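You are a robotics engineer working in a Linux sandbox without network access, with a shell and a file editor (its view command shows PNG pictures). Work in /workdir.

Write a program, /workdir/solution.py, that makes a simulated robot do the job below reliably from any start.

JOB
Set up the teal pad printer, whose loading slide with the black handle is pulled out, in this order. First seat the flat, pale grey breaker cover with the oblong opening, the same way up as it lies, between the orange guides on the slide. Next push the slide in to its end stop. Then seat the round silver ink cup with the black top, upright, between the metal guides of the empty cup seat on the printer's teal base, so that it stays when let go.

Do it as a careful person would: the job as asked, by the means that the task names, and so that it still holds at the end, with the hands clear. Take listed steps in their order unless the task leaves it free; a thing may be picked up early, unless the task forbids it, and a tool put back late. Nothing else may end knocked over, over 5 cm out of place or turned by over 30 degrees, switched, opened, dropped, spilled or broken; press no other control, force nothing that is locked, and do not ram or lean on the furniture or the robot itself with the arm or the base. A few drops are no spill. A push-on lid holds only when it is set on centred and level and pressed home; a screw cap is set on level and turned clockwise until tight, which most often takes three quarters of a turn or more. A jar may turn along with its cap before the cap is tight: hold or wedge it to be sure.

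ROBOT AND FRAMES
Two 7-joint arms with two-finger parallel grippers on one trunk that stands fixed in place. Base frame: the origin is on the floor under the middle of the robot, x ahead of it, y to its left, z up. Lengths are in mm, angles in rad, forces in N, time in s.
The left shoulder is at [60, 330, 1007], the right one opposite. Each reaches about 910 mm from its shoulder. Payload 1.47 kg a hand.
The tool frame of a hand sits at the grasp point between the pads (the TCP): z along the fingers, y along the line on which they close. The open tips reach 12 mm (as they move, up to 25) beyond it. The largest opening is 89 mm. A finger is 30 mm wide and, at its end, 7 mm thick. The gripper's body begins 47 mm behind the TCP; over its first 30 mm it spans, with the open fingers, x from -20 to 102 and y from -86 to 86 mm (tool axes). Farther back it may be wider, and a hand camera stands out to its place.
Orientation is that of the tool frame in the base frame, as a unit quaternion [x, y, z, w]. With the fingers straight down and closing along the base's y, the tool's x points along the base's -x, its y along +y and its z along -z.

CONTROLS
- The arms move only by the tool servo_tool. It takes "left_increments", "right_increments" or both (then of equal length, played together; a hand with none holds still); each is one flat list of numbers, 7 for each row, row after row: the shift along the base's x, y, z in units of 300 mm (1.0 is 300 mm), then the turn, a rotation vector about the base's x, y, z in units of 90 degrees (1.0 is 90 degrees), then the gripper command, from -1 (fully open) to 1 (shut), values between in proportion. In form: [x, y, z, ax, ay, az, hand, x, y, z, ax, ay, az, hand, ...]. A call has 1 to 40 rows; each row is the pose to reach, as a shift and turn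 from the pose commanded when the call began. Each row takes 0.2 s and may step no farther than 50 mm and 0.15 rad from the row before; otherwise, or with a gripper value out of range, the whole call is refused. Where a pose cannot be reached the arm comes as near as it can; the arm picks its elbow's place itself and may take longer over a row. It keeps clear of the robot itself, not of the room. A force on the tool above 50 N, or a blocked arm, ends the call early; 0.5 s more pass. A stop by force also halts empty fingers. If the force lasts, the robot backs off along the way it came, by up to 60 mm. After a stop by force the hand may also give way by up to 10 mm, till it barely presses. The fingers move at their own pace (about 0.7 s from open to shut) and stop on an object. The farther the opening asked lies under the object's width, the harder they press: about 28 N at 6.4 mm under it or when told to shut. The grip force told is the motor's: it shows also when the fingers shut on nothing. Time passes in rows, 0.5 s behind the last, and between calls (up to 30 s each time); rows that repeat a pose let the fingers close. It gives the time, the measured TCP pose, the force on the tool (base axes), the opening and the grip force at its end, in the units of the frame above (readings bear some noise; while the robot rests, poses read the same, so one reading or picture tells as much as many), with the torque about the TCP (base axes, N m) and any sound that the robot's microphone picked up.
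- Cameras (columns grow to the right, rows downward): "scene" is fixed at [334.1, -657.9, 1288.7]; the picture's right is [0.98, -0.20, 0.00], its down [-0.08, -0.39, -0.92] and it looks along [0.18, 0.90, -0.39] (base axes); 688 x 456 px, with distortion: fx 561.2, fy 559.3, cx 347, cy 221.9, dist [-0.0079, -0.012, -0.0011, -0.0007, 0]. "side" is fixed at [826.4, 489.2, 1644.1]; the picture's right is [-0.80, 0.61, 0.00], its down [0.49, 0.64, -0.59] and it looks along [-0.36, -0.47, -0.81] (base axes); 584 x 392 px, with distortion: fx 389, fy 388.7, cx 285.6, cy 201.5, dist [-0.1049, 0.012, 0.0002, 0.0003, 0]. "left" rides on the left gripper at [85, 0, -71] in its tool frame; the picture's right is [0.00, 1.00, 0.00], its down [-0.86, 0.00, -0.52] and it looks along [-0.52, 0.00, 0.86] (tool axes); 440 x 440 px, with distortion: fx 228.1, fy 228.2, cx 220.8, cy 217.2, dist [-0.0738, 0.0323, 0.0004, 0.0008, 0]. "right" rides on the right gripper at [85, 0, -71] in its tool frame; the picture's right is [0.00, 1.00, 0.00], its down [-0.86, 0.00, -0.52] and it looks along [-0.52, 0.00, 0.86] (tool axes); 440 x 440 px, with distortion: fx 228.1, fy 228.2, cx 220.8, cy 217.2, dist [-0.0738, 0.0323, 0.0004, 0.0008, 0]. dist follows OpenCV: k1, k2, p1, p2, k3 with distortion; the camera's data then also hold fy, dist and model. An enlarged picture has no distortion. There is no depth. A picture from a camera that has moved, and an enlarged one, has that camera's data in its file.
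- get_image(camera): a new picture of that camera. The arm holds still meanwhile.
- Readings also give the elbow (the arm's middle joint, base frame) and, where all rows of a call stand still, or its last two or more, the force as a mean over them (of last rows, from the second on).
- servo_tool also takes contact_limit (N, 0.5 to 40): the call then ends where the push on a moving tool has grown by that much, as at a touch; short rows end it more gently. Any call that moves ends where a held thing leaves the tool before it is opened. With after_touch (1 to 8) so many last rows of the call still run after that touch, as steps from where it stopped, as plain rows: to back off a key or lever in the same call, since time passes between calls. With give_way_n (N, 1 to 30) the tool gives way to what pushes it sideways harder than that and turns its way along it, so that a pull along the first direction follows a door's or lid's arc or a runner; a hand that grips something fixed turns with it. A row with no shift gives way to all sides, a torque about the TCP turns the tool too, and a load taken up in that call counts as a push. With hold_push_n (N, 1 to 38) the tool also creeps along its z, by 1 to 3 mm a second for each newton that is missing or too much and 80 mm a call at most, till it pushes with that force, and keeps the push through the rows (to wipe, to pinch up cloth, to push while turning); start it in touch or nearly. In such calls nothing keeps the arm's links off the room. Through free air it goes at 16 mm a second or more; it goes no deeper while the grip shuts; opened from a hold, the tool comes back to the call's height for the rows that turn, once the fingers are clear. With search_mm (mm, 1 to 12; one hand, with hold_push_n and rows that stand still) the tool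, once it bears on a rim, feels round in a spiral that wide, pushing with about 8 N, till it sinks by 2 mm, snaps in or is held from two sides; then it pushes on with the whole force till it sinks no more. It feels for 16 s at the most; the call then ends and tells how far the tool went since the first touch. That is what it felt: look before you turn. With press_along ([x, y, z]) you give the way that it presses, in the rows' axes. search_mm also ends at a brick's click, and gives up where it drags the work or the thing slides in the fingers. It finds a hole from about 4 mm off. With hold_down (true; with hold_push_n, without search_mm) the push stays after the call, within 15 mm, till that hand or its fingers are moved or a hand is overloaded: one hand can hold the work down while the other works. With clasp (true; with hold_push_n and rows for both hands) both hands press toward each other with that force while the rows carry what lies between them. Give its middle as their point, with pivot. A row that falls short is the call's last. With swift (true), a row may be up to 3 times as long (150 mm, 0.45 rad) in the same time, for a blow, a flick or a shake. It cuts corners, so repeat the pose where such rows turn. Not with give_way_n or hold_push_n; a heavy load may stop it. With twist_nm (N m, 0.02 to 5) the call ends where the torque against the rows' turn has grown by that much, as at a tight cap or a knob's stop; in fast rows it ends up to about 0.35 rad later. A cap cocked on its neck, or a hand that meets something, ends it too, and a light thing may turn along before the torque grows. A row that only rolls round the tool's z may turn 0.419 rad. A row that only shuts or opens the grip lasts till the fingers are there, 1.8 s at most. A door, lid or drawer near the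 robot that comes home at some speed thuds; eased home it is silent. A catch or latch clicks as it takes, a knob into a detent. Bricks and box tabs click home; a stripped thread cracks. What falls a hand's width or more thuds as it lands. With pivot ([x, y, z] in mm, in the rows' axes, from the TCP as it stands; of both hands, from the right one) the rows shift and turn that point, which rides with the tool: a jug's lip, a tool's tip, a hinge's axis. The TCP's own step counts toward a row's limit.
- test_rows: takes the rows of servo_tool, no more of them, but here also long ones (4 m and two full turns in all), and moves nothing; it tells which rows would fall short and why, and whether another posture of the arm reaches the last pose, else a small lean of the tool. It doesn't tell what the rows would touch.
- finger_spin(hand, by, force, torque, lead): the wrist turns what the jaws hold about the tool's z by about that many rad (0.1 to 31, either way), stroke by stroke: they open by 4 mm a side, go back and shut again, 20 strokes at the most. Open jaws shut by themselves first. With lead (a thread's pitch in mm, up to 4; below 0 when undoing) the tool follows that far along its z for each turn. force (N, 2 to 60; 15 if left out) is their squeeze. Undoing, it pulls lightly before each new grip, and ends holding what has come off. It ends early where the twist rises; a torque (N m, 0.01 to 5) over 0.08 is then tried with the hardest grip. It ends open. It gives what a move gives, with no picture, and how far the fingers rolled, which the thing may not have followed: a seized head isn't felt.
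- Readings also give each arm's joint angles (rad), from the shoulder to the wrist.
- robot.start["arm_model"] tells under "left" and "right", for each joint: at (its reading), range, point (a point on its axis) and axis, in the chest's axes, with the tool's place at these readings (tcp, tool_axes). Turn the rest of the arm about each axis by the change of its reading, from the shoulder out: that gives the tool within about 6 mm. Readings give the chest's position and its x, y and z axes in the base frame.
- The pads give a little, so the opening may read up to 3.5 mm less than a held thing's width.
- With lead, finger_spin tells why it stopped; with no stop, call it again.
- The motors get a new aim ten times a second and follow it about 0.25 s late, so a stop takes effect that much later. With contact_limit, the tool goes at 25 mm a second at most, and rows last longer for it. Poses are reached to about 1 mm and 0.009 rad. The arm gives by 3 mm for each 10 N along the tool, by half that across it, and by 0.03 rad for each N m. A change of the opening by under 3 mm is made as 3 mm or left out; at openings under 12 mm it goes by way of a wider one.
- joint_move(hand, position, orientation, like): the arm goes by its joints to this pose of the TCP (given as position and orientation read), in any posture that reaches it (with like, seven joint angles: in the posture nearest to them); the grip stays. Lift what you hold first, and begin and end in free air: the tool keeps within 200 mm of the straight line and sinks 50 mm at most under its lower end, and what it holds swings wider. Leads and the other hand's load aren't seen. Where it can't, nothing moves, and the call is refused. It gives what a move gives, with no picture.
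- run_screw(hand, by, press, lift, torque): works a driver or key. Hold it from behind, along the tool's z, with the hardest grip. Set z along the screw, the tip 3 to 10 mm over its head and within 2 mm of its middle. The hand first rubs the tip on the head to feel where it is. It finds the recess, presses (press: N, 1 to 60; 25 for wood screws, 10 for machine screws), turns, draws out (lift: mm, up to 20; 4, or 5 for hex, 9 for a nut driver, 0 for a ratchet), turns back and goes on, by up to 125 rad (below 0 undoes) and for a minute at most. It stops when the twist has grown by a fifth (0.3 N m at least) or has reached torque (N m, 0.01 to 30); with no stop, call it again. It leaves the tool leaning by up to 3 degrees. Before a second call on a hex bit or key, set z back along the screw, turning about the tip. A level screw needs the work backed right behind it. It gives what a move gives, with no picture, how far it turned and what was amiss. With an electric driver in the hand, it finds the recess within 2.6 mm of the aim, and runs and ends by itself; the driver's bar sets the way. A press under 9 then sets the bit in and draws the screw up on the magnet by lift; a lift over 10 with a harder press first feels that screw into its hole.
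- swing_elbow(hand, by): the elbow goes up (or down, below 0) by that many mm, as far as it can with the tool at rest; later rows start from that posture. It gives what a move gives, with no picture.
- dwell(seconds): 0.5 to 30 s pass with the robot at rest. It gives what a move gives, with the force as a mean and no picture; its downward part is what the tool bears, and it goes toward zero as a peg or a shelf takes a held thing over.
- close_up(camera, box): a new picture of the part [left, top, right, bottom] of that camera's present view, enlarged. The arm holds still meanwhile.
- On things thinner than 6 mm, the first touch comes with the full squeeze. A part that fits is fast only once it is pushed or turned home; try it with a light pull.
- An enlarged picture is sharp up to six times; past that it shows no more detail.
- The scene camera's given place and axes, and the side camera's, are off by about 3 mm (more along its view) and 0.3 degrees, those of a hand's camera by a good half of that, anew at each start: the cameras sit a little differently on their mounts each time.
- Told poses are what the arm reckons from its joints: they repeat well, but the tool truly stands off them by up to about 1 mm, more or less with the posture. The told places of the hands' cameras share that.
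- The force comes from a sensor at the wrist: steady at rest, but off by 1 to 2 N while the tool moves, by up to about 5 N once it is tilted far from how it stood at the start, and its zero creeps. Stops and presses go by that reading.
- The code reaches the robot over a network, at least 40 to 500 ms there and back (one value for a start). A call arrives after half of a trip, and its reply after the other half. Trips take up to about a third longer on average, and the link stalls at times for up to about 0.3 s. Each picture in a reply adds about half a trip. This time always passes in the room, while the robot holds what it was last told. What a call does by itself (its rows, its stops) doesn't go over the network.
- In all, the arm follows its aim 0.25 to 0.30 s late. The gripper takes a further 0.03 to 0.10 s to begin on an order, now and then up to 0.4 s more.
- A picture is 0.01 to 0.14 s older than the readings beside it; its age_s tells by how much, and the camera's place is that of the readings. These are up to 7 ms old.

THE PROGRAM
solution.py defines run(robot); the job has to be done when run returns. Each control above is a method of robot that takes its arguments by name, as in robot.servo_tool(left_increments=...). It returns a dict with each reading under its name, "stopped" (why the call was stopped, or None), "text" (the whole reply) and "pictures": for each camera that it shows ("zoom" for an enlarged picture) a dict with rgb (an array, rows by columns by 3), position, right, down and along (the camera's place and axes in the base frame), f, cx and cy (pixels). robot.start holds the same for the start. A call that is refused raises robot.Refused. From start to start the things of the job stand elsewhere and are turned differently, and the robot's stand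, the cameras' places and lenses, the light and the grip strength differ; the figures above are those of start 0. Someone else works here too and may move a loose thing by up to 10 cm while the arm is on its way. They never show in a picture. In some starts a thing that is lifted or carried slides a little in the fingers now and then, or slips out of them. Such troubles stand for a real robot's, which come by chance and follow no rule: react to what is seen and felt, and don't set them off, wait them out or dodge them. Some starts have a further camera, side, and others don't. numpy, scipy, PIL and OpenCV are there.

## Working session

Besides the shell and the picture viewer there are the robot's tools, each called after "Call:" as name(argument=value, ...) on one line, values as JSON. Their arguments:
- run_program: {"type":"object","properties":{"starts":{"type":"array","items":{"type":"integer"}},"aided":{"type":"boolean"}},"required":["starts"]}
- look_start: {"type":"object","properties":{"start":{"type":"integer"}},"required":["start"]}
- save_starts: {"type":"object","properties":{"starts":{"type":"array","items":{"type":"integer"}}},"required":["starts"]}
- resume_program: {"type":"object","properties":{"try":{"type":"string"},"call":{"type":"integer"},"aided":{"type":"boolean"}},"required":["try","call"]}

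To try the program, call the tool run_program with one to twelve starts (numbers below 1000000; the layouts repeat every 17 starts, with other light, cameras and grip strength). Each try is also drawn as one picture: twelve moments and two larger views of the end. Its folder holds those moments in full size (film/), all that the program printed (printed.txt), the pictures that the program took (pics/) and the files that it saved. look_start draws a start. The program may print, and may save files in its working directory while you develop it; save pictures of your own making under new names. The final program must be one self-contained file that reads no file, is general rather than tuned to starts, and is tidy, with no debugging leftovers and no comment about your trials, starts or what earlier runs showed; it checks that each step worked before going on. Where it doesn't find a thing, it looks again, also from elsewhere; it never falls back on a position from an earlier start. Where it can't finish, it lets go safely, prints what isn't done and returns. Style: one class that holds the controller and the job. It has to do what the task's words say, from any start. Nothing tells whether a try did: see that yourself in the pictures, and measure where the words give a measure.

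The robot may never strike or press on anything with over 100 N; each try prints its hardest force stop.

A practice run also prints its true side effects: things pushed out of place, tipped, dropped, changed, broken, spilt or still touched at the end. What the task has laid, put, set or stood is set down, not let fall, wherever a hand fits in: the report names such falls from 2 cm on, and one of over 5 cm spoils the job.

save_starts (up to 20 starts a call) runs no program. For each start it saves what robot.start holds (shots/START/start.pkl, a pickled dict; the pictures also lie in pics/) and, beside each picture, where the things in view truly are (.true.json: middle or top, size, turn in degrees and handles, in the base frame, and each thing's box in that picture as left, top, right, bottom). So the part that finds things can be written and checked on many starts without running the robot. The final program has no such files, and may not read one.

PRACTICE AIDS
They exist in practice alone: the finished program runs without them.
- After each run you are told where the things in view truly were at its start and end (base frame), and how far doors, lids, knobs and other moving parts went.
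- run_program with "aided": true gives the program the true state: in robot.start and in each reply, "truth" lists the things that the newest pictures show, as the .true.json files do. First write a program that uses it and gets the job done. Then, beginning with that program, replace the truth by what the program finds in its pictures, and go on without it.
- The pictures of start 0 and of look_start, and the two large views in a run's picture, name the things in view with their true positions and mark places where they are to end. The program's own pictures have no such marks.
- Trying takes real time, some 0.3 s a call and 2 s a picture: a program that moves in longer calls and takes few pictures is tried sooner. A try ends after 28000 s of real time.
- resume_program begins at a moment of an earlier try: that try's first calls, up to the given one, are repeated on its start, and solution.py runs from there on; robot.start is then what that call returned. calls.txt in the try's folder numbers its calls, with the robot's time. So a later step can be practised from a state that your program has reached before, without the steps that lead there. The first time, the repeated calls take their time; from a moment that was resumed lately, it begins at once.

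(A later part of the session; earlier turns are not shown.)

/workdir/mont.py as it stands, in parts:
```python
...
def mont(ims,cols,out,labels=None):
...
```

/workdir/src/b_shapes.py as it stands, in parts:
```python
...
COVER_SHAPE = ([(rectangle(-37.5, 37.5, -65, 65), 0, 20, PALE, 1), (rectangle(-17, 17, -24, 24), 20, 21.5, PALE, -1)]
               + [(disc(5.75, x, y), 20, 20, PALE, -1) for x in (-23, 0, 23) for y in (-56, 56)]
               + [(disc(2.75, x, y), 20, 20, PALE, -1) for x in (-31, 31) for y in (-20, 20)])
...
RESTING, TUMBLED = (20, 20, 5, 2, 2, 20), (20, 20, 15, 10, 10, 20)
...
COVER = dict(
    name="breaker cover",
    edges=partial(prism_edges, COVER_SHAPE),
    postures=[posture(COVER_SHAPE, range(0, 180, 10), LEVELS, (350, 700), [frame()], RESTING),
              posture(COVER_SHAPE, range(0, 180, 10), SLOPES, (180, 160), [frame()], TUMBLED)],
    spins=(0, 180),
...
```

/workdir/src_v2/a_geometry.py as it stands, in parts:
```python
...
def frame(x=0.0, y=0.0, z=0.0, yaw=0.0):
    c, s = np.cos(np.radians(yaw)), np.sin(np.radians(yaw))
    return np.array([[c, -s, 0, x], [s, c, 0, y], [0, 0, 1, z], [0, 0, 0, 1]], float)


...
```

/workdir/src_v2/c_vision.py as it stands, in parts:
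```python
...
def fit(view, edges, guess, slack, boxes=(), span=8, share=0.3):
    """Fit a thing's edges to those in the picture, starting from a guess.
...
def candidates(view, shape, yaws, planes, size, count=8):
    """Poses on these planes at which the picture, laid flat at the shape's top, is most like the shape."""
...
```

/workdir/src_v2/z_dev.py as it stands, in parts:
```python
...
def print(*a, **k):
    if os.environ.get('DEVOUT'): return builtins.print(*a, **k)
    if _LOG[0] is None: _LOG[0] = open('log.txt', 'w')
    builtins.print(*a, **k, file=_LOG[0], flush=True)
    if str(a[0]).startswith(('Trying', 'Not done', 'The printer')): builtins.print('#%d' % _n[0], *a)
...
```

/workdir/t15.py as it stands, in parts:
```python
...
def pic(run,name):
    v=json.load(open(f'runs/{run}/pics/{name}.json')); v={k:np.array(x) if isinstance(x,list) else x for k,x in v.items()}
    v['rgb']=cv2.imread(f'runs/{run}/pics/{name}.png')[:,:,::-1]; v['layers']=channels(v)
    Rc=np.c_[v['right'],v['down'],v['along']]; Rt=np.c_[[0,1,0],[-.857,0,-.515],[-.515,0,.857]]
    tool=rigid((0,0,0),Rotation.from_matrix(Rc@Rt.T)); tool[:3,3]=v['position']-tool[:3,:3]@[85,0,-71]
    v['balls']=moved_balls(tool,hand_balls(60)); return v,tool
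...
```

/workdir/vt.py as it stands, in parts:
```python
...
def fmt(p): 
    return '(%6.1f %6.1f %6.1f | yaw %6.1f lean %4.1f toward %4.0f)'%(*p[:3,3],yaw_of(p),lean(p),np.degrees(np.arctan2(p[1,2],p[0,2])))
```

Call:
run_program(starts=[102,104,105,107,108,109,110,111,112,113,114,115])

```text
start 102: the program ran to its end; ended at 161 s after 58 calls; force stops 0; side effects: none; picture: runs/034_start102/film.png
truly, at the start (base frame, mm): blank breaker cover middle [588.0, -148.0, 830.0], turned 98.0 degrees; pad printer fixture top [640.0, 44.0, 876.0], turned -90.0 degrees; pad printer loading slide middle [605.0, 44.0, 872.0], slid to 130.0 (shut 0.0, open 130.0); ink cup middle [519.0, 311.0, 848.0], turned 168.0 degrees; ink cup seat top [780.0, 250.0, 870.0], turned -90.0 degrees; pad printer power switch middle [675.0, -96.0, 905.0], turned to 0.0 degrees (shut 0.0, open 90.0); pad printer print button middle [681.0, -184.0, 905.0], slid to -0.0 (shut 0.0, open 2.0); pad printer printing pad middle [770.0, 80.0, 1000.0], slid to -0.0 (shut 0.0, open 70.0)
truly, at the end (base frame, mm): blank breaker cover middle [770.0, 45.0, 886.0], turned -180.0 degrees; pad printer fixture top [770.0, 44.0, 876.0], turned -90.0 degrees; pad printer loading slide middle [735.0, 44.0, 872.0], slid to 0.0 (shut 0.0, open 130.0); ink cup middle [781.0, 250.0, 898.0], turned 168.0 degrees; ink cup seat top [780.0, 250.0, 870.0], turned -90.0 degrees; lens cloth middle [554.0, 548.0, 821.0], its own corners [[476.0, 611.0, 824.0], [491.0, 474.0, 821.0], [628.0, 486.0, 824.0], [613.0, 623.0, 821.0]], 100% lying open; pad printer print button middle [681.0, -184.0, 905.0], slid to -0.0 (shut 0.0, open 2.0)
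truly, parts that move: pad printer loading slide slides from 0 (shut) to 130 (open) mm: 130 at the start, 0 to 130 on the way, 0 at the end; pad printer power switch turns from 0 (shut) to 90 (open) degrees: 0 at the start, 0 to 0 on the way, 0 at the end; pad printer print button slides from 0 (shut) to 2 (open) mm: -0 at the start, -0 to -0 on the way, -0 at the end; pad printer printing pad slides from 0 (shut) to 70 (open) mm: -0 at the start, -0 to -0 on the way, -0 at the end; thirty-two amp unmarked breaker handle turns from -18 (shut) to 18 (open) degrees: -18 at the start, -18 to -18 on the way, -18 at the end
The printer is set up.

start 104: the program ran to its end; ended at 342 s after 138 calls; force stops 0; side effects: none; picture: runs/034_start104/film.png
truly, at the start (base frame, mm): blank breaker cover middle [574.0, -308.0, 830.0], turned 14.0 degrees; pad printer fixture top [640.0, -6.0, 876.0], turned -90.0 degrees; pad printer loading slide middle [605.0, -6.0, 872.0], slid to 130.0 (shut 0.0, open 130.0); ink cup middle [483.0, -82.0, 848.0], turned -92.0 degrees; ink cup seat top [780.0, 200.0, 870.0], turned -90.0 degrees; pad printer printing pad middle [770.0, 30.0, 1000.0], slid to -0.0 (shut 0.0, open 70.0); pad printer power switch middle [675.0, -146.0, 905.0], turned to 0.0 degrees (shut 0.0, open 90.0)
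truly, at the end (base frame, mm): blank breaker cover middle [770.0, -8.0, 886.0], turned -2.0 degrees; pad printer fixture top [770.0, -6.0, 876.0], turned -90.0 degrees; pad printer loading slide middle [735.0, -6.0, 872.0], slid to -0.0 (shut 0.0, open 130.0); ink cup middle [781.0, 199.0, 898.0], turned -137.0 degrees; ink cup seat top [780.0, 200.0, 870.0], turned -90.0 degrees; lens cloth middle [554.0, 498.0, 821.0], its own corners [[476.0, 561.0, 824.0], [491.0, 424.0, 821.0], [628.0, 436.0, 824.0], [613.0, 573.0, 821.0]], 100% lying open; pad printer print button middle [681.0, -234.0, 905.0], slid to -0.0 (shut 0.0, open 2.0); pad printer power switch middle [675.0, -146.0, 905.0], turned to 0.0 degrees (shut 0.0, open 90.0); thirty-two amp unmarked breaker handle middle [741.0, 313.0, 893.0], turned to -18.0 degrees (shut -18.0, open 18.0); hundred twenty-five amp unmarked breaker handle middle [741.0, 423.0, 893.0], turned to -18.0 degrees (shut -18.0, open 18.0)
truly, parts that move: pad printer loading slide slides from 0 (shut) to 130 (open) mm: 130 at the start, -0 to 130 on the way, -0 at the end; pad printer printing pad slides from 0 (shut) to 70 (open) mm: -0 at the start, -0 to -0 on the way, -0 at the end; pad printer power switch turns from 0 (shut) to 90 (open) degrees: 0 at the start, 0 to 0 on the way, 0 at the end; pad printer print button slides from 0 (shut) to 2 (open) mm: -0 at the start, -0 to -0 on the way, -0 at the end; thirty-two amp unmarked breaker handle turns from -18 (shut) to 18 (open) degrees: -18 at the start, -18 to -18 on the way, -18 at the end; hundred twenty-five amp unmarked breaker handle turns from -18 (shut) to 18 (open) degrees: -18 at the start, -18 to -18 on the way, -18 at the end
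Trying to seat the breaker cover: the breaker cover slipped out of the fingers
Trying to seat the breaker cover: a finger touched something on its way round the breaker cover
Trying to seat the breaker cover: the breaker cover slipped out of the fingers
Trying to seat the ink cup: the ink cup slipped out of the fingers
The printer is set up.

start 105: the program ran to its end; ended at 185 s after 80 calls; force stops 0; side effects: none; picture: runs/034_start105/film.png
truly, at the start (base frame, mm): blank breaker cover middle [543.0, -93.0, 830.0], turned 122.0 degrees; pad printer fixture top [640.0, 44.0, 876.0], turned -90.0 degrees; pad printer loading slide middle [605.0, 44.0, 872.0], slid to 130.0 (shut 0.0, open 130.0); ink cup middle [493.0, 371.0, 848.0], turned 4.0 degrees; ink cup seat top [780.0, 250.0, 870.0], turned -90.0 degrees; lens cloth middle [554.0, 548.0, 821.0], its own corners [[476.0, 611.0, 824.0], [491.0, 474.0, 821.0], [628.0, 486.0, 824.0], [613.0, 623.0, 821.0]], 100% lying open; thirty-two amp unmarked breaker handle middle [741.0, 368.0, 893.0], turned to -18.0 degrees (shut -18.0, open 18.0); pad printer printing pad middle [770.0, 80.0, 1000.0], slid to -0.0 (shut 0.0, open 70.0)
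truly, at the end (base frame, mm): blank breaker cover middle [770.0, 45.0, 886.0], turned 178.0 degrees; pad printer fixture top [770.0, 44.0, 876.0], turned -90.0 degrees; pad printer loading slide middle [735.0, 44.0, 872.0], slid to -0.0 (shut 0.0, open 130.0); ink cup middle [780.0, 249.0, 898.0], turned 5.0 degrees; ink cup seat top [780.0, 250.0, 870.0], turned -90.0 degrees; lens cloth middle [554.0, 548.0, 821.0], its own corners [[476.0, 611.0, 824.0], [491.0, 474.0, 821.0], [628.0, 486.0, 824.0], [613.0, 623.0, 821.0]], 100% lying open; pad printer print button middle [681.0, -184.0, 905.0], slid to -0.0 (shut 0.0, open 2.0); thirty-two amp unmarked breaker handle middle [741.0, 368.0, 893.0], turned to -18.0 degrees (shut -18.0, open 18.0); hundred twenty-five amp unmarked breaker handle middle [741.0, 478.0, 893.0], turned to -18.0 degrees (shut -18.0, open 18.0)
truly, parts that move: pad printer loading slide slides from 0 (shut) to 130 (open) mm: 130 at the start, -0 to 130 on the way, -0 at the end; thirty-two amp unmarked breaker handle turns from -18 (shut) to 18 (open) degrees: -18 at the start, -18 to -18 on the way, -18 at the end; pad printer printing pad slides from 0 (shut) to 70 (open) mm: -0 at the start, -0 to -0 on the way, -0 at the end; pad printer print button slides from 0 (shut) to 2 (open) mm: -0 at the start, -0 to -0 on the way, -0 at the end; pad printer power switch turns from 0 (shut) to 90 (open) degrees: 0 at the start, 0 to 0 on the way, 0 at the end; hundred twenty-five amp unmarked breaker handle turns from -18 (shut) to 18 (open) degrees: -18 at the start, -18 to -18 on the way, -18 at the end; laser marker mark button slides from 0 (shut) to 2 (open) mm: -0 at the start, -0 to -0 on the way, -0 at the end; sixty-three amp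 breaker handle turns from -18 (shut) to 18 (open) degrees: -18 at the start, -18 to -18 on the way, -18 at the end
The printer is set up.

start 107: the program ran to its end; ended at 165 s after 61 calls; force stops 0; side effects: none; picture: runs/034_start107/film.png
truly, at the start (base frame, mm): blank breaker cover middle [541.0, -315.0, 830.0], turned -177.0 degrees; pad printer fixture top [640.0, 44.0, 876.0], turned -90.0 degrees; pad printer loading slide middle [605.0, 44.0, 872.0], slid to 130.0 (shut 0.0, open 130.0); ink cup middle [508.0, 177.0, 848.0], turned -29.0 degrees; ink cup seat top [780.0, 250.0, 870.0], turned -90.0 degrees; pad printer power switch middle [675.0, -96.0, 905.0], turned to 0.0 degrees (shut 0.0, open 90.0); pad printer print button middle [681.0, -184.0, 905.0], slid to -0.0 (shut 0.0, open 2.0)
truly, at the end (base frame, mm): blank breaker cover middle [770.0, 46.0, 886.0], turned -1.0 degrees; pad printer fixture top [770.0, 44.0, 876.0], turned -90.0 degrees; pad printer loading slide middle [735.0, 44.0, 872.0], slid to -0.0 (shut 0.0, open 130.0); ink cup middle [781.0, 250.0, 898.0], turned -30.0 degrees; ink cup seat top [780.0, 250.0, 870.0], turned -90.0 degrees; lens cloth middle [554.0, 548.0, 821.0], its own corners [[476.0, 611.0, 824.0], [491.0, 474.0, 821.0], [628.0, 486.0, 824.0], [613.0, 623.0, 821.0]], 100% lying open; pad printer print button middle [681.0, -184.0, 905.0], slid to -0.0 (shut 0.0, open 2.0)
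truly, parts that move: pad printer loading slide slides from 0 (shut) to 130 (open) mm: 130 at the start, -0 to 130 on the way, -0 at the end; pad printer power switch turns from 0 (shut) to 90 (open) degrees: 0 at the start, 0 to 0 on the way, 0 at the end; pad printer print button slides from 0 (shut) to 2 (open) mm: -0 at the start, -0 to -0 on the way, -0 at the end; pad printer printing pad slides from 0 (shut) to 70 (open) mm: -0 at the start, -0 to -0 on the way, -0 at the end; thirty-two amp unmarked breaker handle turns from -18 (shut) to 18 (open) degrees: -18 at the start, -18 to -18 on the way, -18 at the end; hundred twenty-five amp unmarked breaker handle turns from -18 (shut) to 18 (open) degrees: -18 at the start, -18 to -18 on the way, -18 at the end; sixty-three amp breaker handle turns from -18 (shut) to 18 (open) degrees: -18 at the start, -18 to -18 on the way, -18 at the end
The printer is set up.

start 108: the program ran to its end; ended at 152 s after 58 calls; force stops 0; side effects: none; picture: runs/034_start108/film.png
truly, at the start (base frame, mm): blank breaker cover middle [549.0, -189.0, 830.0], turned 71.0 degrees; pad printer fixture top [640.0, 44.0, 876.0], turned -90.0 degrees; pad printer loading slide middle [605.0, 44.0, 872.0], slid to 130.0 (shut 0.0, open 130.0); ink cup middle [552.0, 392.0, 848.0], turned 103.0 degrees; ink cup seat top [780.0, 250.0, 870.0], turned -90.0 degrees; pad printer power switch middle [675.0, -96.0, 905.0], turned to 0.0 degrees (shut 0.0, open 90.0); pad printer print button middle [681.0, -184.0, 905.0], slid to -0.0 (shut 0.0, open 2.0); pad printer printing pad middle [770.0, 80.0, 1000.0], slid to -0.0 (shut 0.0, open 70.0)
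truly, at the end (base frame, mm): blank breaker cover middle [772.0, 45.0, 886.0], turned 179.0 degrees; pad printer fixture top [770.0, 44.0, 876.0], turned -90.0 degrees; pad printer loading slide middle [735.0, 44.0, 872.0], slid to -0.0 (shut 0.0, open 130.0); ink cup middle [781.0, 249.0, 898.0], turned 101.0 degrees; ink cup seat top [780.0, 250.0, 870.0], turned -90.0 degrees; lens cloth middle [554.0, 548.0, 821.0], its own corners [[476.0, 611.0, 824.0], [491.0, 474.0, 821.0], [628.0, 486.0, 824.0], [613.0, 623.0, 821.0]], 100% lying open; pad printer print button middle [681.0, -184.0, 905.0], slid to -0.0 (shut 0.0, open 2.0); thirty-two amp unmarked breaker handle middle [741.0, 387.0, 893.0], turned to -18.0 degrees (shut -18.0, open 18.0)
truly, parts that move: pad printer loading slide slides from 0 (shut) to 130 (open) mm: 130 at the start, -0 to 130 on the way, -0 at the end; pad printer power switch turns from 0 (shut) to 90 (open) degrees: 0 at the start, 0 to 0 on the way, 0 at the end; pad printer print button slides from 0 (shut) to 2 (open) mm: -0 at the start, -0 to -0 on the way, -0 at the end; pad printer printing pad slides from 0 (shut) to 70 (open) mm: -0 at the start, -0 to -0 on the way, -0 at the end; thirty-two amp unmarked breaker handle turns from -18 (shut) to 18 (open) degrees: -18 at the start, -18 to -18 on the way, -18 at the end; hundred twenty-five amp unmarked breaker handle turns from -18 (shut) to 18 (open) degrees: -18 at the start, -18 to -18 on the way, -18 at the end; laser marker mark button slides from 0 (shut) to 2 (open) mm: -0 at the start, -0 to -0 on the way, -0 at the end
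The printer is set up.

start 109: the program ran to its end; ended at 151 s after 58 calls; force stops 0; side effects: none; picture: runs/034_start109/film.png
truly, at the start (base frame, mm): blank breaker cover middle [547.0, -177.0, 830.0], turned 126.0 degrees; pad printer fixture top [640.0, -6.0, 876.0], turned -90.0 degrees; pad printer loading slide middle [605.0, -6.0, 872.0], slid to 130.0 (shut 0.0, open 130.0); ink cup middle [486.0, 224.0, 848.0], turned -66.0 degrees; ink cup seat top [780.0, 200.0, 870.0], turned -90.0 degrees; pad printer power switch middle [675.0, -146.0, 905.0], turned to 0.0 degrees (shut 0.0, open 90.0); pad printer print button middle [681.0, -234.0, 905.0], slid to -0.0 (shut 0.0, open 2.0); thirty-two amp unmarked breaker handle middle [741.0, 309.0, 893.0], turned to -18.0 degrees (shut -18.0, open 18.0); lens cloth middle [554.0, 498.0, 821.0], its own corners [[476.0, 561.0, 824.0], [491.0, 424.0, 821.0], [628.0, 436.0, 824.0], [613.0, 573.0, 821.0]], 100% lying open; pad printer printing pad middle [770.0, 30.0, 1000.0], slid to -0.0 (shut 0.0, open 70.0); unmarked circuit breaker middle [750.0, 309.0, 852.0], turned -92.0 degrees; hundred twenty-five amp unmarked breaker handle middle [741.0, 419.0, 893.0], turned to -18.0 degrees (shut -18.0, open 18.0)
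truly, at the end (base frame, mm): blank breaker cover middle [771.0, -5.0, 886.0], turned 178.0 degrees; pad printer loading slide middle [735.0, -6.0, 872.0], slid to -0.0 (shut 0.0, open 130.0); ink cup middle [780.0, 200.0, 898.0], turned -66.0 degrees; ink cup seat top [780.0, 200.0, 870.0], turned -90.0 degrees; lens cloth middle [554.0, 498.0, 821.0], its own corners [[476.0, 561.0, 824.0], [491.0, 424.0, 821.0], [628.0, 436.0, 824.0], [613.0, 573.0, 821.0]], 100% lying open; pad printer print button middle [681.0, -234.0, 905.0], slid to -0.0 (shut 0.0, open 2.0); pad printer power switch middle [675.0, -146.0, 905.0], turned to 0.0 degrees (shut 0.0, open 90.0); thirty-two amp unmarked breaker handle middle [741.0, 309.0, 893.0], turned to -18.0 degrees (shut -18.0, open 18.0); hundred twenty-five amp unmarked breaker handle middle [741.0, 419.0, 893.0], turned to -18.0 degrees (shut -18.0, open 18.0)
truly, parts that move: pad printer loading slide slides from 0 (shut) to 130 (open) mm: 130 at the start, -0 to 130 on the way, -0 at the end; pad printer power switch turns from 0 (shut) to 90 (open) degrees: 0 at the start, 0 to 0 on the way, 0 at the end; pad printer print button slides from 0 (shut) to 2 (open) mm: -0 at the start, -0 to -0 on the way, -0 at the end; thirty-two amp unmarked breaker handle turns from -18 (shut) to 18 (open) degrees: -18 at the start, -18 to -18 on the way, -18 at the end; pad printer printing pad slides from 0 (shut) to 70 (open) mm: -0 at the start, -0 to -0 on the way, -0 at the end; hundred twenty-five amp unmarked breaker handle turns from -18 (shut) to 18 (open) degrees: -18 at the start, -18 to -18 on the way, -18 at the end
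The printer is set up.

start 110: the program ran to its end; ended at 219 s after 81 calls; force stops 0; side effects: none; picture: runs/034_start110/film.png
truly, at the start (base frame, mm): blank breaker cover middle [562.0, -128.0, 830.0], turned -4.0 degrees; pad printer fixture top [640.0, -6.0, 876.0], turned -90.0 degrees; pad printer loading slide middle [605.0, -6.0, 872.0], slid to 130.0 (shut 0.0, open 130.0); ink cup middle [575.0, 229.0, 848.0], turned -112.0 degrees; ink cup seat top [780.0, 200.0, 870.0], turned -90.0 degrees; pad printer power switch middle [675.0, -146.0, 905.0], turned to 0.0 degrees (shut 0.0, open 90.0); pad printer print button middle [681.0, -234.0, 905.0], slid to -0.0 (shut 0.0, open 2.0); pad printer printing pad middle [770.0, 30.0, 1000.0], slid to -0.0 (shut 0.0, open 70.0); thirty-two amp unmarked breaker handle middle [741.0, 357.0, 893.0], turned to -18.0 degrees (shut -18.0, open 18.0)
truly, at the end (base frame, mm): blank breaker cover middle [770.0, -5.0, 886.0], turned 0.0 degrees; pad printer fixture top [770.0, -6.0, 876.0], turned -90.0 degrees; pad printer loading slide middle [735.0, -6.0, 872.0], slid to 0.0 (shut 0.0, open 130.0); ink cup middle [782.0, 200.0, 898.0], turned -112.0 degrees; ink cup seat top [780.0, 200.0, 870.0], turned -90.0 degrees; lens cloth middle [554.0, 498.0, 821.0], its own corners [[476.0, 561.0, 824.0], [491.0, 424.0, 821.0], [628.0, 436.0, 824.0], [613.0, 573.0, 821.0]], 100% lying open; pad printer print button middle [681.0, -234.0, 905.0], slid to -0.0 (shut 0.0, open 2.0); pad printer power switch middle [675.0, -146.0, 905.0], turned to 0.0 degrees (shut 0.0, open 90.0); thirty-two amp unmarked breaker handle middle [741.0, 357.0, 893.0], turned to -18.0 degrees (shut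 -18.0, open 18.0); hundred twenty-five amp unmarked breaker handle middle [741.0, 467.0, 893.0], turned to -18.0 degrees (shut -18.0, open 18.0)
truly, parts that move: pad printer loading slide slides from 0 (shut) to 130 (open) mm: 130 at the start, 0 to 130 on the way, 0 at the end; pad printer power switch turns from 0 (shut) to 90 (open) degrees: 0 at the start, 0 to 0 on the way, 0 at the end; pad printer print button slides from 0 (shut) to 2 (open) mm: -0 at the start, -0 to -0 on the way, -0 at the end; pad printer printing pad slides from 0 (shut) to 70 (open) mm: -0 at the start, -0 to -0 on the way, -0 at the end; thirty-two amp unmarked breaker handle turns from -18 (shut) to 18 (open) degrees: -18 at the start, -18 to -18 on the way, -18 at the end; hundred twenty-five amp unmarked breaker handle turns from -18 (shut) to 18 (open) degrees: -18 at the start, -18 to -18 on the way, -18 at the end
Trying to seat the breaker cover: a finger touched something on its way round the breaker cover
The printer is set up.

start 111: the program ran to its end; ended at 155 s after 62 calls; force stops 0; side effects: none; picture: runs/034_start111/film.png
truly, at the start (base frame, mm): blank breaker cover middle [587.0, -229.0, 830.0], turned 153.0 degrees; pad printer fixture top [640.0, 44.0, 876.0], turned -90.0 degrees; pad printer loading slide middle [605.0, 44.0, 872.0], slid to 130.0 (shut 0.0, open 130.0); ink cup middle [490.0, 369.0, 848.0], turned -145.0 degrees; ink cup seat top [780.0, 250.0, 870.0], turned -90.0 degrees; pad printer power switch middle [675.0, -96.0, 905.0], turned to 0.0 degrees (shut 0.0, open 90.0); pad printer print button middle [681.0, -184.0, 905.0], slid to -0.0 (shut 0.0, open 2.0); pad printer printing pad middle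 [770.0, 80.0, 1000.0], slid to -0.0 (shut 0.0, open 70.0)
truly, at the end (base frame, mm): blank breaker cover middle [773.0, 45.0, 886.0], turned 180.0 degrees; pad printer fixture top [770.0, 44.0, 876.0], turned -90.0 degrees; pad printer loading slide middle [735.0, 44.0, 872.0], slid to -0.0 (shut 0.0, open 130.0); ink cup middle [780.0, 250.0, 898.0], turned -145.0 degrees; ink cup seat top [780.0, 250.0, 870.0], turned -90.0 degrees; lens cloth middle [554.0, 548.0, 821.0], its own corners [[476.0, 611.0, 824.0], [491.0, 474.0, 821.0], [628.0, 486.0, 824.0], [613.0, 623.0, 821.0]], 100% lying open; pad printer print button middle [681.0, -184.0, 905.0], slid to -0.0 (shut 0.0, open 2.0); thirty-two amp unmarked breaker handle middle [741.0, 393.0, 893.0], turned to -18.0 degrees (shut -18.0, open 18.0)
truly, parts that move: pad printer loading slide slides from 0 (shut) to 130 (open) mm: 130 at the start, -0 to 130 on the way, -0 at the end; pad printer power switch turns from 0 (shut) to 90 (open) degrees: 0 at the start, 0 to 0 on the way, 0 at the end; pad printer print button slides from 0 (shut) to 2 (open) mm: -0 at the start, -0 to -0 on the way, -0 at the end; pad printer printing pad slides from 0 (shut) to 70 (open) mm: -0 at the start, -0 to -0 on the way, -0 at the end; thirty-two amp unmarked breaker handle turns from -18 (shut) to 18 (open) degrees: -18 at the start, -18 to -18 on the way, -18 at the end; sixty-three amp breaker handle turns from -18 (shut) to 18 (open) degrees: -18 at the start, -18 to -18 on the way, -18 at the end
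The printer is set up.

start 112: the program ran to its end; ended at 178 s after 68 calls; force stops 0; side effects: none; picture: runs/034_start112/film.png
truly, at the start (base frame, mm): blank breaker cover middle [541.0, -213.0, 830.0], turned 125.0 degrees; pad printer fixture top [640.0, 95.0, 876.0], turned -90.0 degrees; pad printer loading slide middle [605.0, 95.0, 872.0], slid to 130.0 (shut 0.0, open 130.0); ink cup middle [555.0, 360.0, 848.0], turned -49.0 degrees; ink cup seat top [780.0, 300.0, 870.0], turned -90.0 degrees; pad printer power switch middle [675.0, -46.0, 905.0], turned to 0.0 degrees (shut 0.0, open 90.0); pad printer print button middle [681.0, -134.0, 905.0], slid to -0.0 (shut 0.0, open 2.0)
truly, at the end (base frame, mm): blank breaker cover middle [773.0, 95.0, 886.0], turned 180.0 degrees; pad printer fixture top [770.0, 95.0, 876.0], turned -90.0 degrees; pad printer loading slide middle [735.0, 95.0, 872.0], slid to -0.0 (shut 0.0, open 130.0); ink cup middle [781.0, 300.0, 898.0], turned -49.0 degrees; ink cup seat top [780.0, 300.0, 870.0], turned -90.0 degrees; lens cloth middle [554.0, 598.0, 821.0], its own corners [[476.0, 661.0, 824.0], [491.0, 524.0, 821.0], [628.0, 536.0, 824.0], [613.0, 673.0, 821.0]], 100% lying open; thirty-two amp unmarked breaker handle middle [741.0, 418.0, 893.0], turned to -18.0 degrees (shut -18.0, open 18.0); pad printer print button middle [681.0, -134.0, 905.0], slid to -0.0 (shut 0.0, open 2.0)
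truly, parts that move: pad printer loading slide slides from 0 (shut) to 130 (open) mm: 130 at the start, -0 to 130 on the way, -0 at the end; pad printer power switch turns from 0 (shut) to 90 (open) degrees: 0 at the start, 0 to 0 on the way, 0 at the end; pad printer print button slides from 0 (shut) to 2 (open) mm: -0 at the start, -0 to -0 on the way, -0 at the end; pad printer printing pad slides from 0 (shut) to 70 (open) mm: -0 at the start, -0 to -0 on the way, -0 at the end; thirty-two amp unmarked breaker handle turns from -18 (shut) to 18 (open) degrees: -18 at the start, -18 to -18 on the way, -18 at the end; hundred twenty-five amp unmarked breaker handle turns from -18 (shut) to 18 (open) degrees: -18 at the start, -18 to -18 on the way, -18 at the end; sixty-three amp breaker handle turns from -18 (shut) to 18 (open) degrees: -18 at the start, -18 to -18 on the way, -18 at the end
Trying to seat the breaker cover: a finger touched something on its way round the breaker cover
The printer is set up.

start 113: the program ran to its end; ended at 184 s after 67 calls; force stops 0; side effects: none; picture: runs/034_start113/film.png
truly, at the start (base frame, mm): blank breaker cover middle [580.0, -159.0, 830.0], turned -117.0 degrees; pad printer fixture top [640.0, -5.0, 876.0], turned -90.0 degrees; pad printer loading slide middle [605.0, -5.0, 872.0], slid to 130.0 (shut 0.0, open 130.0); ink cup middle [485.0, 272.0, 848.0], turned -20.0 degrees; ink cup seat top [780.0, 200.0, 870.0], turned -90.0 degrees; pad printer power switch middle [675.0, -146.0, 905.0], turned to 0.0 degrees (shut 0.0, open 90.0); pad printer print button middle [681.0, -234.0, 905.0], slid to -0.0 (shut 0.0, open 2.0); pad printer printing pad middle [770.0, 30.0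, 1000.0], slid to -0.0 (shut 0.0, open 70.0)
truly, at the end (base frame, mm): blank breaker cover middle [771.0, -5.0, 886.0], turned 0.0 degrees; pad printer fixture top [770.0, -5.0, 876.0], turned -90.0 degrees; pad printer loading slide middle [735.0, -5.0, 872.0], slid to -0.0 (shut 0.0, open 130.0); ink cup middle [781.0, 200.0, 898.0], turned -36.0 degrees; ink cup seat top [780.0, 200.0, 870.0], turned -90.0 degrees; lens cloth middle [554.0, 498.0, 821.0], its own corners [[476.0, 561.0, 824.0], [491.0, 424.0, 821.0], [628.0, 436.0, 824.0], [613.0, 573.0, 821.0]], 100% lying open; pad printer print button middle [681.0, -234.0, 905.0], slid to -0.0 (shut 0.0, open 2.0); pad printer power switch middle [675.0, -146.0, 905.0], turned to 0.0 degrees (shut 0.0, open 90.0); thirty-two amp unmarked breaker handle middle [741.0, 324.0, 893.0], turned to -18.0 degrees (shut -18.0, open 18.0); hundred twenty-five amp unmarked breaker handle middle [741.0, 434.0, 893.0], turned to -18.0 degrees (shut -18.0, open 18.0)
truly, parts that move: pad printer loading slide slides from 0 (shut) to 130 (open) mm: 130 at the start, -0 to 130 on the way, -0 at the end; pad printer power switch turns from 0 (shut) to 90 (open) degrees: 0 at the start, 0 to 0 on the way, 0 at the end; pad printer print button slides from 0 (shut) to 2 (open) mm: -0 at the start, -0 to -0 on the way, -0 at the end; pad printer printing pad slides from 0 (shut) to 70 (open) mm: -0 at the start, -0 to -0 on the way, -0 at the end; thirty-two amp unmarked breaker handle turns from -18 (shut) to 18 (open) degrees: -18 at the start, -18 to -18 on the way, -18 at the end; hundred twenty-five amp unmarked breaker handle turns from -18 (shut) to 18 (open) degrees: -18 at the start, -18 to -18 on the way,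 -18 at the end; sixty-three amp breaker handle turns from -18 (shut) to 18 (open) degrees: -18 at the start, -18 to -18 on the way, -18 at the end
Trying to seat the breaker cover: a finger touched something on its way round the breaker cover
The printer is set up.

start 114: the program ran to its end; ended at 174 s after 64 calls; force stops 0; side effects: none; picture: runs/034_start114/film.png
truly, at the start (base frame, mm): blank breaker cover middle [582.0, -264.0, 830.0], turned -66.0 degrees; pad printer fixture top [640.0, 45.0, 876.0], turned -90.0 degrees; pad printer loading slide middle [605.0, 45.0, 872.0], slid to 130.0 (shut 0.0, open 130.0); ink cup middle [491.0, 161.0, 848.0], turned 149.0 degrees; ink cup seat top [780.0, 250.0, 870.0], turned -90.0 degrees; pad printer power switch middle [675.0, -96.0, 905.0], turned to 0.0 degrees (shut 0.0, open 90.0); pad printer print button middle [681.0, -184.0, 905.0], slid to -0.0 (shut 0.0, open 2.0); pad printer printing pad middle [770.0, 80.0, 1000.0], slid to -0.0 (shut 0.0, open 70.0)
truly, at the end (base frame, mm): blank breaker cover middle [771.0, 45.0, 886.0], turned 0.0 degrees; pad printer fixture top [770.0, 45.0, 876.0], turned -90.0 degrees; pad printer loading slide middle [735.0, 45.0, 872.0], slid to -0.0 (shut 0.0, open 130.0); ink cup middle [781.0, 250.0, 898.0], turned 149.0 degrees; ink cup seat top [780.0, 250.0, 870.0], turned -90.0 degrees; lens cloth middle [554.0, 548.0, 821.0], its own corners [[476.0, 611.0, 824.0], [491.0, 474.0, 821.0], [628.0, 486.0, 824.0], [613.0, 623.0, 821.0]], 100% lying open; pad printer print button middle [681.0, -184.0, 905.0], slid to -0.0 (shut 0.0, open 2.0); thirty-two amp unmarked breaker handle middle [741.0, 380.0, 893.0], turned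 to -18.0 degrees (shut -18.0, open 18.0)
truly, parts that move: pad printer loading slide slides from 0 (shut) to 130 (open) mm: 130 at the start, -0 to 130 on the way, -0 at the end; pad printer power switch turns from 0 (shut) to 90 (open) degrees: 0 at the start, 0 to 0 on the way, 0 at the end; pad printer print button slides from 0 (shut) to 2 (open) mm: -0 at the start, -0 to -0 on the way, -0 at the end; pad printer printing pad slides from 0 (shut) to 70 (open) mm: -0 at the start, -0 to -0 on the way, -0 at the end; thirty-two amp unmarked breaker handle turns from -18 (shut) to 18 (open) degrees: -18 at the start, -18 to -18 on the way, -18 at the end; hundred twenty-five amp unmarked breaker handle turns from -18 (shut) to 18 (open) degrees: -18 at the start, -18 to -18 on the way, -18 at the end
Trying to seat the breaker cover: a finger touched something on its way round the breaker cover
The printer is set up.

start 115: the program ran to its end; ended at 159 s after 63 calls; force stops 0; side effects: none; picture: runs/034_start115/film.png
truly, at the start (base frame, mm): blank breaker cover middle [573.0, -279.0, 830.0], turned -121.0 degrees; pad printer fixture top [640.0, 94.0, 876.0], turned -90.0 degrees; pad printer loading slide middle [605.0, 94.0, 872.0], slid to 130.0 (shut 0.0, open 130.0); ink cup middle [507.0, 446.0, 848.0], turned 8.0 degrees; ink cup seat top [780.0, 300.0, 870.0], turned -90.0 degrees; pad printer power switch middle [675.0, -46.0, 905.0], turned to 0.0 degrees (shut 0.0, open 90.0); pad printer print button middle [681.0, -134.0, 905.0], slid to -0.0 (shut 0.0, open 2.0)
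truly, at the end (base frame, mm): blank breaker cover middle [771.0, 95.0, 886.0], turned 0.0 degrees; pad printer fixture top [770.0, 94.0, 876.0], turned -90.0 degrees; pad printer loading slide middle [735.0, 94.0, 872.0], slid to -0.0 (shut 0.0, open 130.0); ink cup middle [781.0, 300.0, 898.0], turned 9.0 degrees; ink cup seat top [780.0, 300.0, 870.0], turned -90.0 degrees; lens cloth middle [554.0, 598.0, 821.0], its own corners [[476.0, 661.0, 824.0], [491.0, 524.0, 821.0], [628.0, 536.0, 824.0], [613.0, 673.0, 821.0]], 100% lying open; pad printer print button middle [681.0, -134.0, 905.0], slid to -0.0 (shut 0.0, open 2.0); thirty-two amp unmarked breaker handle middle [741.0, 466.0, 893.0], turned to -18.0 degrees (shut -18.0, open 18.0)
truly, parts that move: pad printer loading slide slides from 0 (shut) to 130 (open) mm: 130 at the start, -0 to 130 on the way, -0 at the end; pad printer power switch turns from 0 (shut) to 90 (open) degrees: 0 at the start, 0 to 0 on the way, 0 at the end; pad printer print button slides from 0 (shut) to 2 (open) mm: -0 at the start, -0 to -0 on the way, -0 at the end; pad printer printing pad slides from 0 (shut) to 70 (open) mm: -0 at the start, -0 to -0 on the way, -0 at the end; thirty-two amp unmarked breaker handle turns from -18 (shut) to 18 (open) degrees: -18 at the start, -18 to -18 on the way, -18 at the end; hundred twenty-five amp unmarked breaker handle turns from -18 (shut) to 18 (open) degrees: -18 at the start, -18 to -18 on the way, -18 at the end
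The printer is set up.
```

View /workdir/runs/034_start104/film.png

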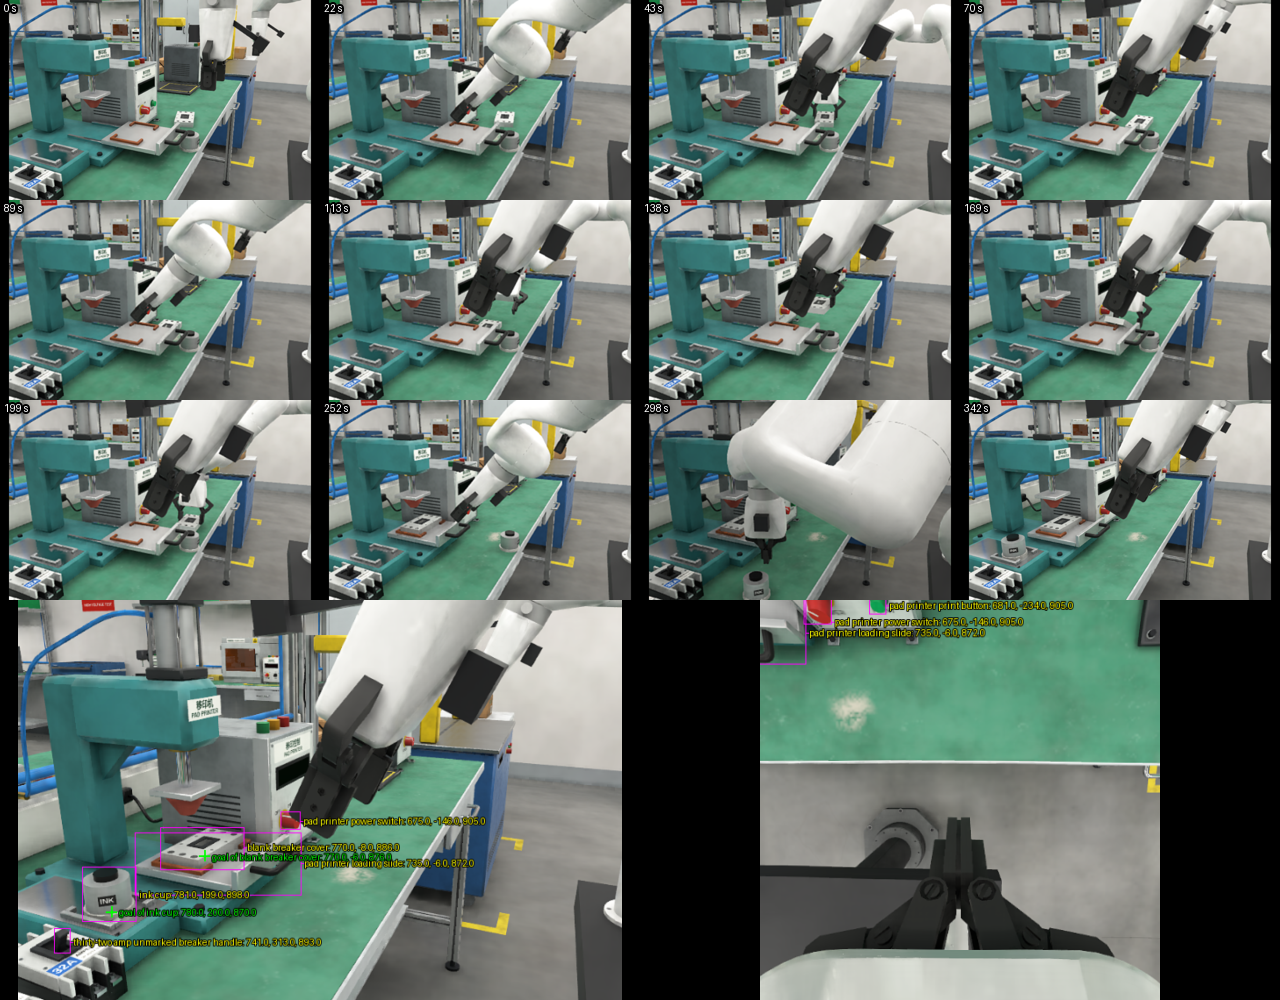

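```bash
cd /workdir && for s in 110 112 113 114; do echo == $s; ls runs/034_start$s/pics | grep png | tr '\n' ' '; echo; head -30 runs/034_start$s/calls.txt | cut -c1-200; done; cat t15.py | head -40; cat mont.py
```

```text
== 110
000_left.png 000_right.png 000_scene.png 000_side.png 007_left.png 010_left.png 014_right.png 023_left.png 024_left.png 025_right.png 030_right.png 033_right.png 037_right.png 042_right.png 048_right.png 052_right.png 056_right.png 065_right.png 071_right.png 085_left.png 089_left.png 093_left.png 099_left.png 105_left.png 
1 5.1 s servo_tool
2 8.3 s servo_tool
3 13.5 s servo_tool
4 17.2 s servo_tool
5 17.7 s get_image
6 24.3 s servo_tool
7 24.8 s get_image
8 29.4 s servo_tool
9 33.7 s servo_tool
10 34.1 s get_image
11 36.7 s servo_tool
12 41.3 s servo_tool
13 44.1 s servo_tool
14 48.4 s servo_tool
15 51.8 s servo_tool
16 52.3 s get_image
17 54.2 s get_image
18 57.1 s get_image
19 62.6 s servo_tool
20 66.7 s servo_tool
21 67.2 s get_image
22 70.0 s servo_tool
23 70.5 s get_image
24 72.9 s servo_tool
25 77.8 s servo_tool
26 78.2 s get_image
27 80.6 s servo_tool
28 82.7 s servo_tool
29 85.2 s servo_tool
30 85.9 s get_image
== 112
000_left.png 000_right.png 000_scene.png 000_side.png 007_left.png 010_left.png 014_right.png 022_left.png 026_right.png 027_right.png 028_left.png 032_right.png 034_right.png 038_right.png 046_right.png 053_right.png 070_left.png 074_left.png 078_left.png 084_left.png 090_left.png 
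1 4.9 s servo_tool
2 7.9 s servo_tool
3 12.9 s servo_tool
4 16.3 s servo_tool
5 16.5 s get_image
6 23.1 s servo_tool
7 23.3 s get_image
8 27.2 s servo_tool
9 29.9 s servo_tool
10 30.1 s get_image
11 32.3 s servo_tool
12 36.2 s servo_tool
13 38.8 s servo_tool
14 41.5 s servo_tool
15 44.1 s servo_tool
16 44.3 s get_image
17 48.2 s servo_tool
18 51.0 s servo_tool
19 51.2 s get_image
20 52.6 s get_image
21 55.2 s get_image
22 60.3 s servo_tool
23 60.6 s get_image
24 65.1 s servo_tool
25 65.3 s get_image
26 67.5 s servo_tool
27 72.1 s servo_tool
28 72.4 s get_image
29 74.5 s servo_tool
30 76.3 s servo_tool
== 113
000_left.png 000_right.png 000_scene.png 000_side.png 007_left.png 010_left.png 015_right.png 025_left.png 026_left.png 027_right.png 032_right.png 036_right.png 047_right.png 054_right.png 069_left.png 073_left.png 077_left.png 083_left.png 089_left.png 
1 5.0 s servo_tool
2 8.0 s servo_tool
3 13.1 s servo_tool
4 16.5 s servo_tool
5 16.8 s get_image
6 23.2 s servo_tool
7 23.5 s get_image
8 28.0 s servo_tool
9 33.2 s servo_tool
10 35.4 s servo_tool
11 35.7 s get_image
12 37.8 s servo_tool
13 42.2 s servo_tool
14 44.6 s servo_tool
15 49.7 s servo_tool
16 52.0 s servo_tool
17 55.1 s servo_tool
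18 55.4 s get_image
19 57.3 s get_image
20 60.2 s get_image
21 65.7 s servo_tool
22 68.6 s servo_tool
23 68.9 s get_image
24 71.5 s servo_tool
25 76.2 s servo_tool
26 76.5 s get_image
27 78.3 s servo_tool
28 80.2 s servo_tool
29 86.4 s servo_tool
30 88.3 s servo_tool
== 114
000_left.png 000_right.png 000_scene.png 000_side.png 007_left.png 010_left.png 014_right.png 022_left.png 026_right.png 029_right.png 033_right.png 041_right.png 047_right.png 065_left.png 069_left.png 073_left.png 079_left.png 085_left.png 
1 4.9 s servo_tool
2 8.0 s servo_tool
3 13.1 s servo_tool
4 16.6 s servo_tool
5 16.9 s get_image
6 23.6 s servo_tool
7 24.0 s get_image
8 28.0 s servo_tool
9 30.8 s servo_tool
10 31.2 s get_image
11 33.4 s servo_tool
12 37.6 s servo_tool
13 40.2 s servo_tool
14 42.9 s servo_tool
15 45.8 s servo_tool
16 46.1 s get_image
17 50.3 s servo_tool
18 53.0 s servo_tool
19 53.4 s get_image
20 57.2 s servo_tool
21 57.5 s get_image
22 60.0 s servo_tool
23 64.7 s servo_tool
24 65.0 s get_image
25 66.8 s servo_tool
26 68.7 s servo_tool
27 72.6 s servo_tool
28 75.7 s servo_tool
29 78.7 s servo_tool
30 79.0 s get_image
import os,sys,json; os.environ['DEVOUT']='1'
import vt
from solution import *
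from mont import mont
def pic(run,name):
    v=json.load(open(f'runs/{run}/pics/{name}.json')); v={k:np.array(x) if isinstance(x,list) else x for k,x in v.items()}
    v['rgb']=cv2.imread(f'runs/{run}/pics/{name}.png')[:,:,::-1]; v['layers']=channels(v)
    Rc=np.c_[v['right'],v['down'],v['along']]; Rt=np.c_[[0,1,0],[-.857,0,-.515],[-.515,0,.857]]
    tool=rigid((0,0,0),Rotation.from_matrix(Rc@Rt.T)); tool[:3,3]=v['position']-tool[:3,:3]@[85,0,-71]
    v['balls']=moved_balls(tool,hand_balls(60)); return v,tool
if __name__=='__main__':
  v,tool=pic('029_start75','093_left'); p,s=fit(v,CUP['edges'],tool@inv(hand_frame(0,0,38,0,30)),RESTING); held=inv(tool)@p; print(vt.fmt(p),s,held[:3,3].round(1))
  ims=[]
  for n in ('099','101','128'):
    v,tool=pic('029_start75',n+'_left'); res=[]
    for sw in range(-90,91,12):
      for x,z in product((0,-12,12),(0,8)):
        p,s=fit(v,CUP['edges'],tool@frame(x,0,z)@turned('y',sw)@held,(10,10,10,8,8,8),span=6); res.append((s or 0,sw,x,z,p))
    res.sort(key=lambda r:-r[0]); print(n,tool[:3,3].round(),[(round(r[0],2),*r[1:4]) for r in res[:7]],vt.fmt(res[0][4]),'tcp in cup',apply(inv(res[0][4]),tool[:3,3]).round(1))
    ims.append(vt.overlay(v,CUP['edges'],res[0][4],k=2)[380:800,240:660])
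  mont(ims,3,'v/a.png')
import cv2,sys,numpy as np
def mont(ims,cols,out,labels=None):
    h=max(i.shape[0] for i in ims);w=max(i.shape[1] for i in ims)
    rows=(len(ims)+cols-1)//cols
    M=np.zeros((rows*h,cols*w,3),np.uint8)
    for k,i in enumerate(ims):
        y,x=k//cols*h,k%cols*w
        M[y:y+i.shape[0],x:x+i.shape[1]]=i
        if labels: cv2.putText(M,str(labels[k]),(x+4,y+18),0,0.6,(0,255,255),2)
    cv2.imwrite(out,M)
if __name__=='__main__':
    out,cols=sys.argv[1],int(sys.argv[2])
    fs=sys.argv[3:]
    mont([cv2.imread(f) for f in fs],cols,out,[f[-28:] for f in fs])
```

```bash
cd /workdir && cat > t20.py <<'EOF'
from t15 import *
import re
sets={'110':(['007_left','010_left','014_right'],['025_right','030_right','033_right'],(562,-128,-4)),
'112':(['007_left','010_left','014_right'],['027_right','032_right','034_right'],(541,-213,125)),
'113':(['007_left','010_left','015_right'],['027_right','032_right'],(580,-159,-117)),
'114':(['007_left','010_left','014_right'],['026_right','029_right'],(582,-264,-66))}
ims=[];labs=[]
for s,(bef,aft,(x,y,yaw)) in sets.items():
    for n in [bef[-1]]+aft:
        v,tool=pic('034_start'+s,n)
        best=max((fit(v,COVER['edges'],g,RESTING,share=.45) for g in candidates(v,COVER_SHAPE,range(0,180,10),[frame(600,0,820)],(350,700))),key=lambda r:r[1] or 0,default=(None,0))
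        print(s,n,'start',(x,y,yaw),'seen',vt.fmt(best[0]) if best[0] is not None else None,round(best[1] or 0,2))
    for n in (bef[-1],aft[-1]):
        ims.append(cv2.imread(f'runs/034_start{s}/pics/{n}.png'));labs.append(s+' '+n)
mont(ims,4,'v/a.png',labs)
EOF
python3 t20.py
```

```text
110 014_right start (562, -128, -4) seen ( 560.2 -128.9  821.5 | yaw   -3.5 lean  0.1 toward   51) 0.76
110 025_right start (562, -128, -4) seen ( 601.7 -213.0  820.8 | yaw   -2.9 lean  0.4 toward -162) 0.9
110 030_right start (562, -128, -4) seen ( 601.0 -215.6  821.2 | yaw   -2.9 lean  0.3 toward   49) 1.0
110 033_right start (562, -128, -4) seen ( 600.8 -215.1  821.3 | yaw   -3.0 lean  0.2 toward   61) 1.0
112 014_right start (541, -213, 125) seen ( 540.9 -213.9  816.1 | yaw  125.1 lean  0.3 toward  157) 1.0
112 027_right start (541, -213, 125) seen ( 533.1 -310.2  809.2 | yaw  120.6 lean  2.3 toward    4) 0.57
112 032_right start (541, -213, 125) seen ( 533.3 -304.0  819.1 | yaw  120.9 lean  0.8 toward   47) 0.88
112 034_right start (541, -213, 125) seen ( 534.1 -303.2  816.3 | yaw  121.0 lean  0.5 toward  150) 1.0
113 015_right start (580, -159, -117) seen ( 578.3 -159.0  821.0 | yaw   63.2 lean  0.4 toward  -10) 1.0
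113 027_right start (580, -159, -117) seen ( 524.4 -196.5  823.0 | yaw   65.4 lean  0.5 toward  127) 0.97
113 032_right start (580, -159, -117) seen ( 525.3 -196.5  822.0 | yaw   65.3 lean  0.3 toward  108) 1.0
114 014_right start (582, -264, -66) seen ( 580.3 -263.3  819.6 | yaw  114.4 lean  0.2 toward  129) 1.0
114 026_right start (582, -264, -66) seen ( 544.6 -207.8  819.2 | yaw  116.1 lean  0.2 toward   70) 0.91
114 029_right start (582, -264, -66) seen ( 544.8 -207.7  819.1 | yaw  116.2 lean  0.1 toward  137) 1.0
```

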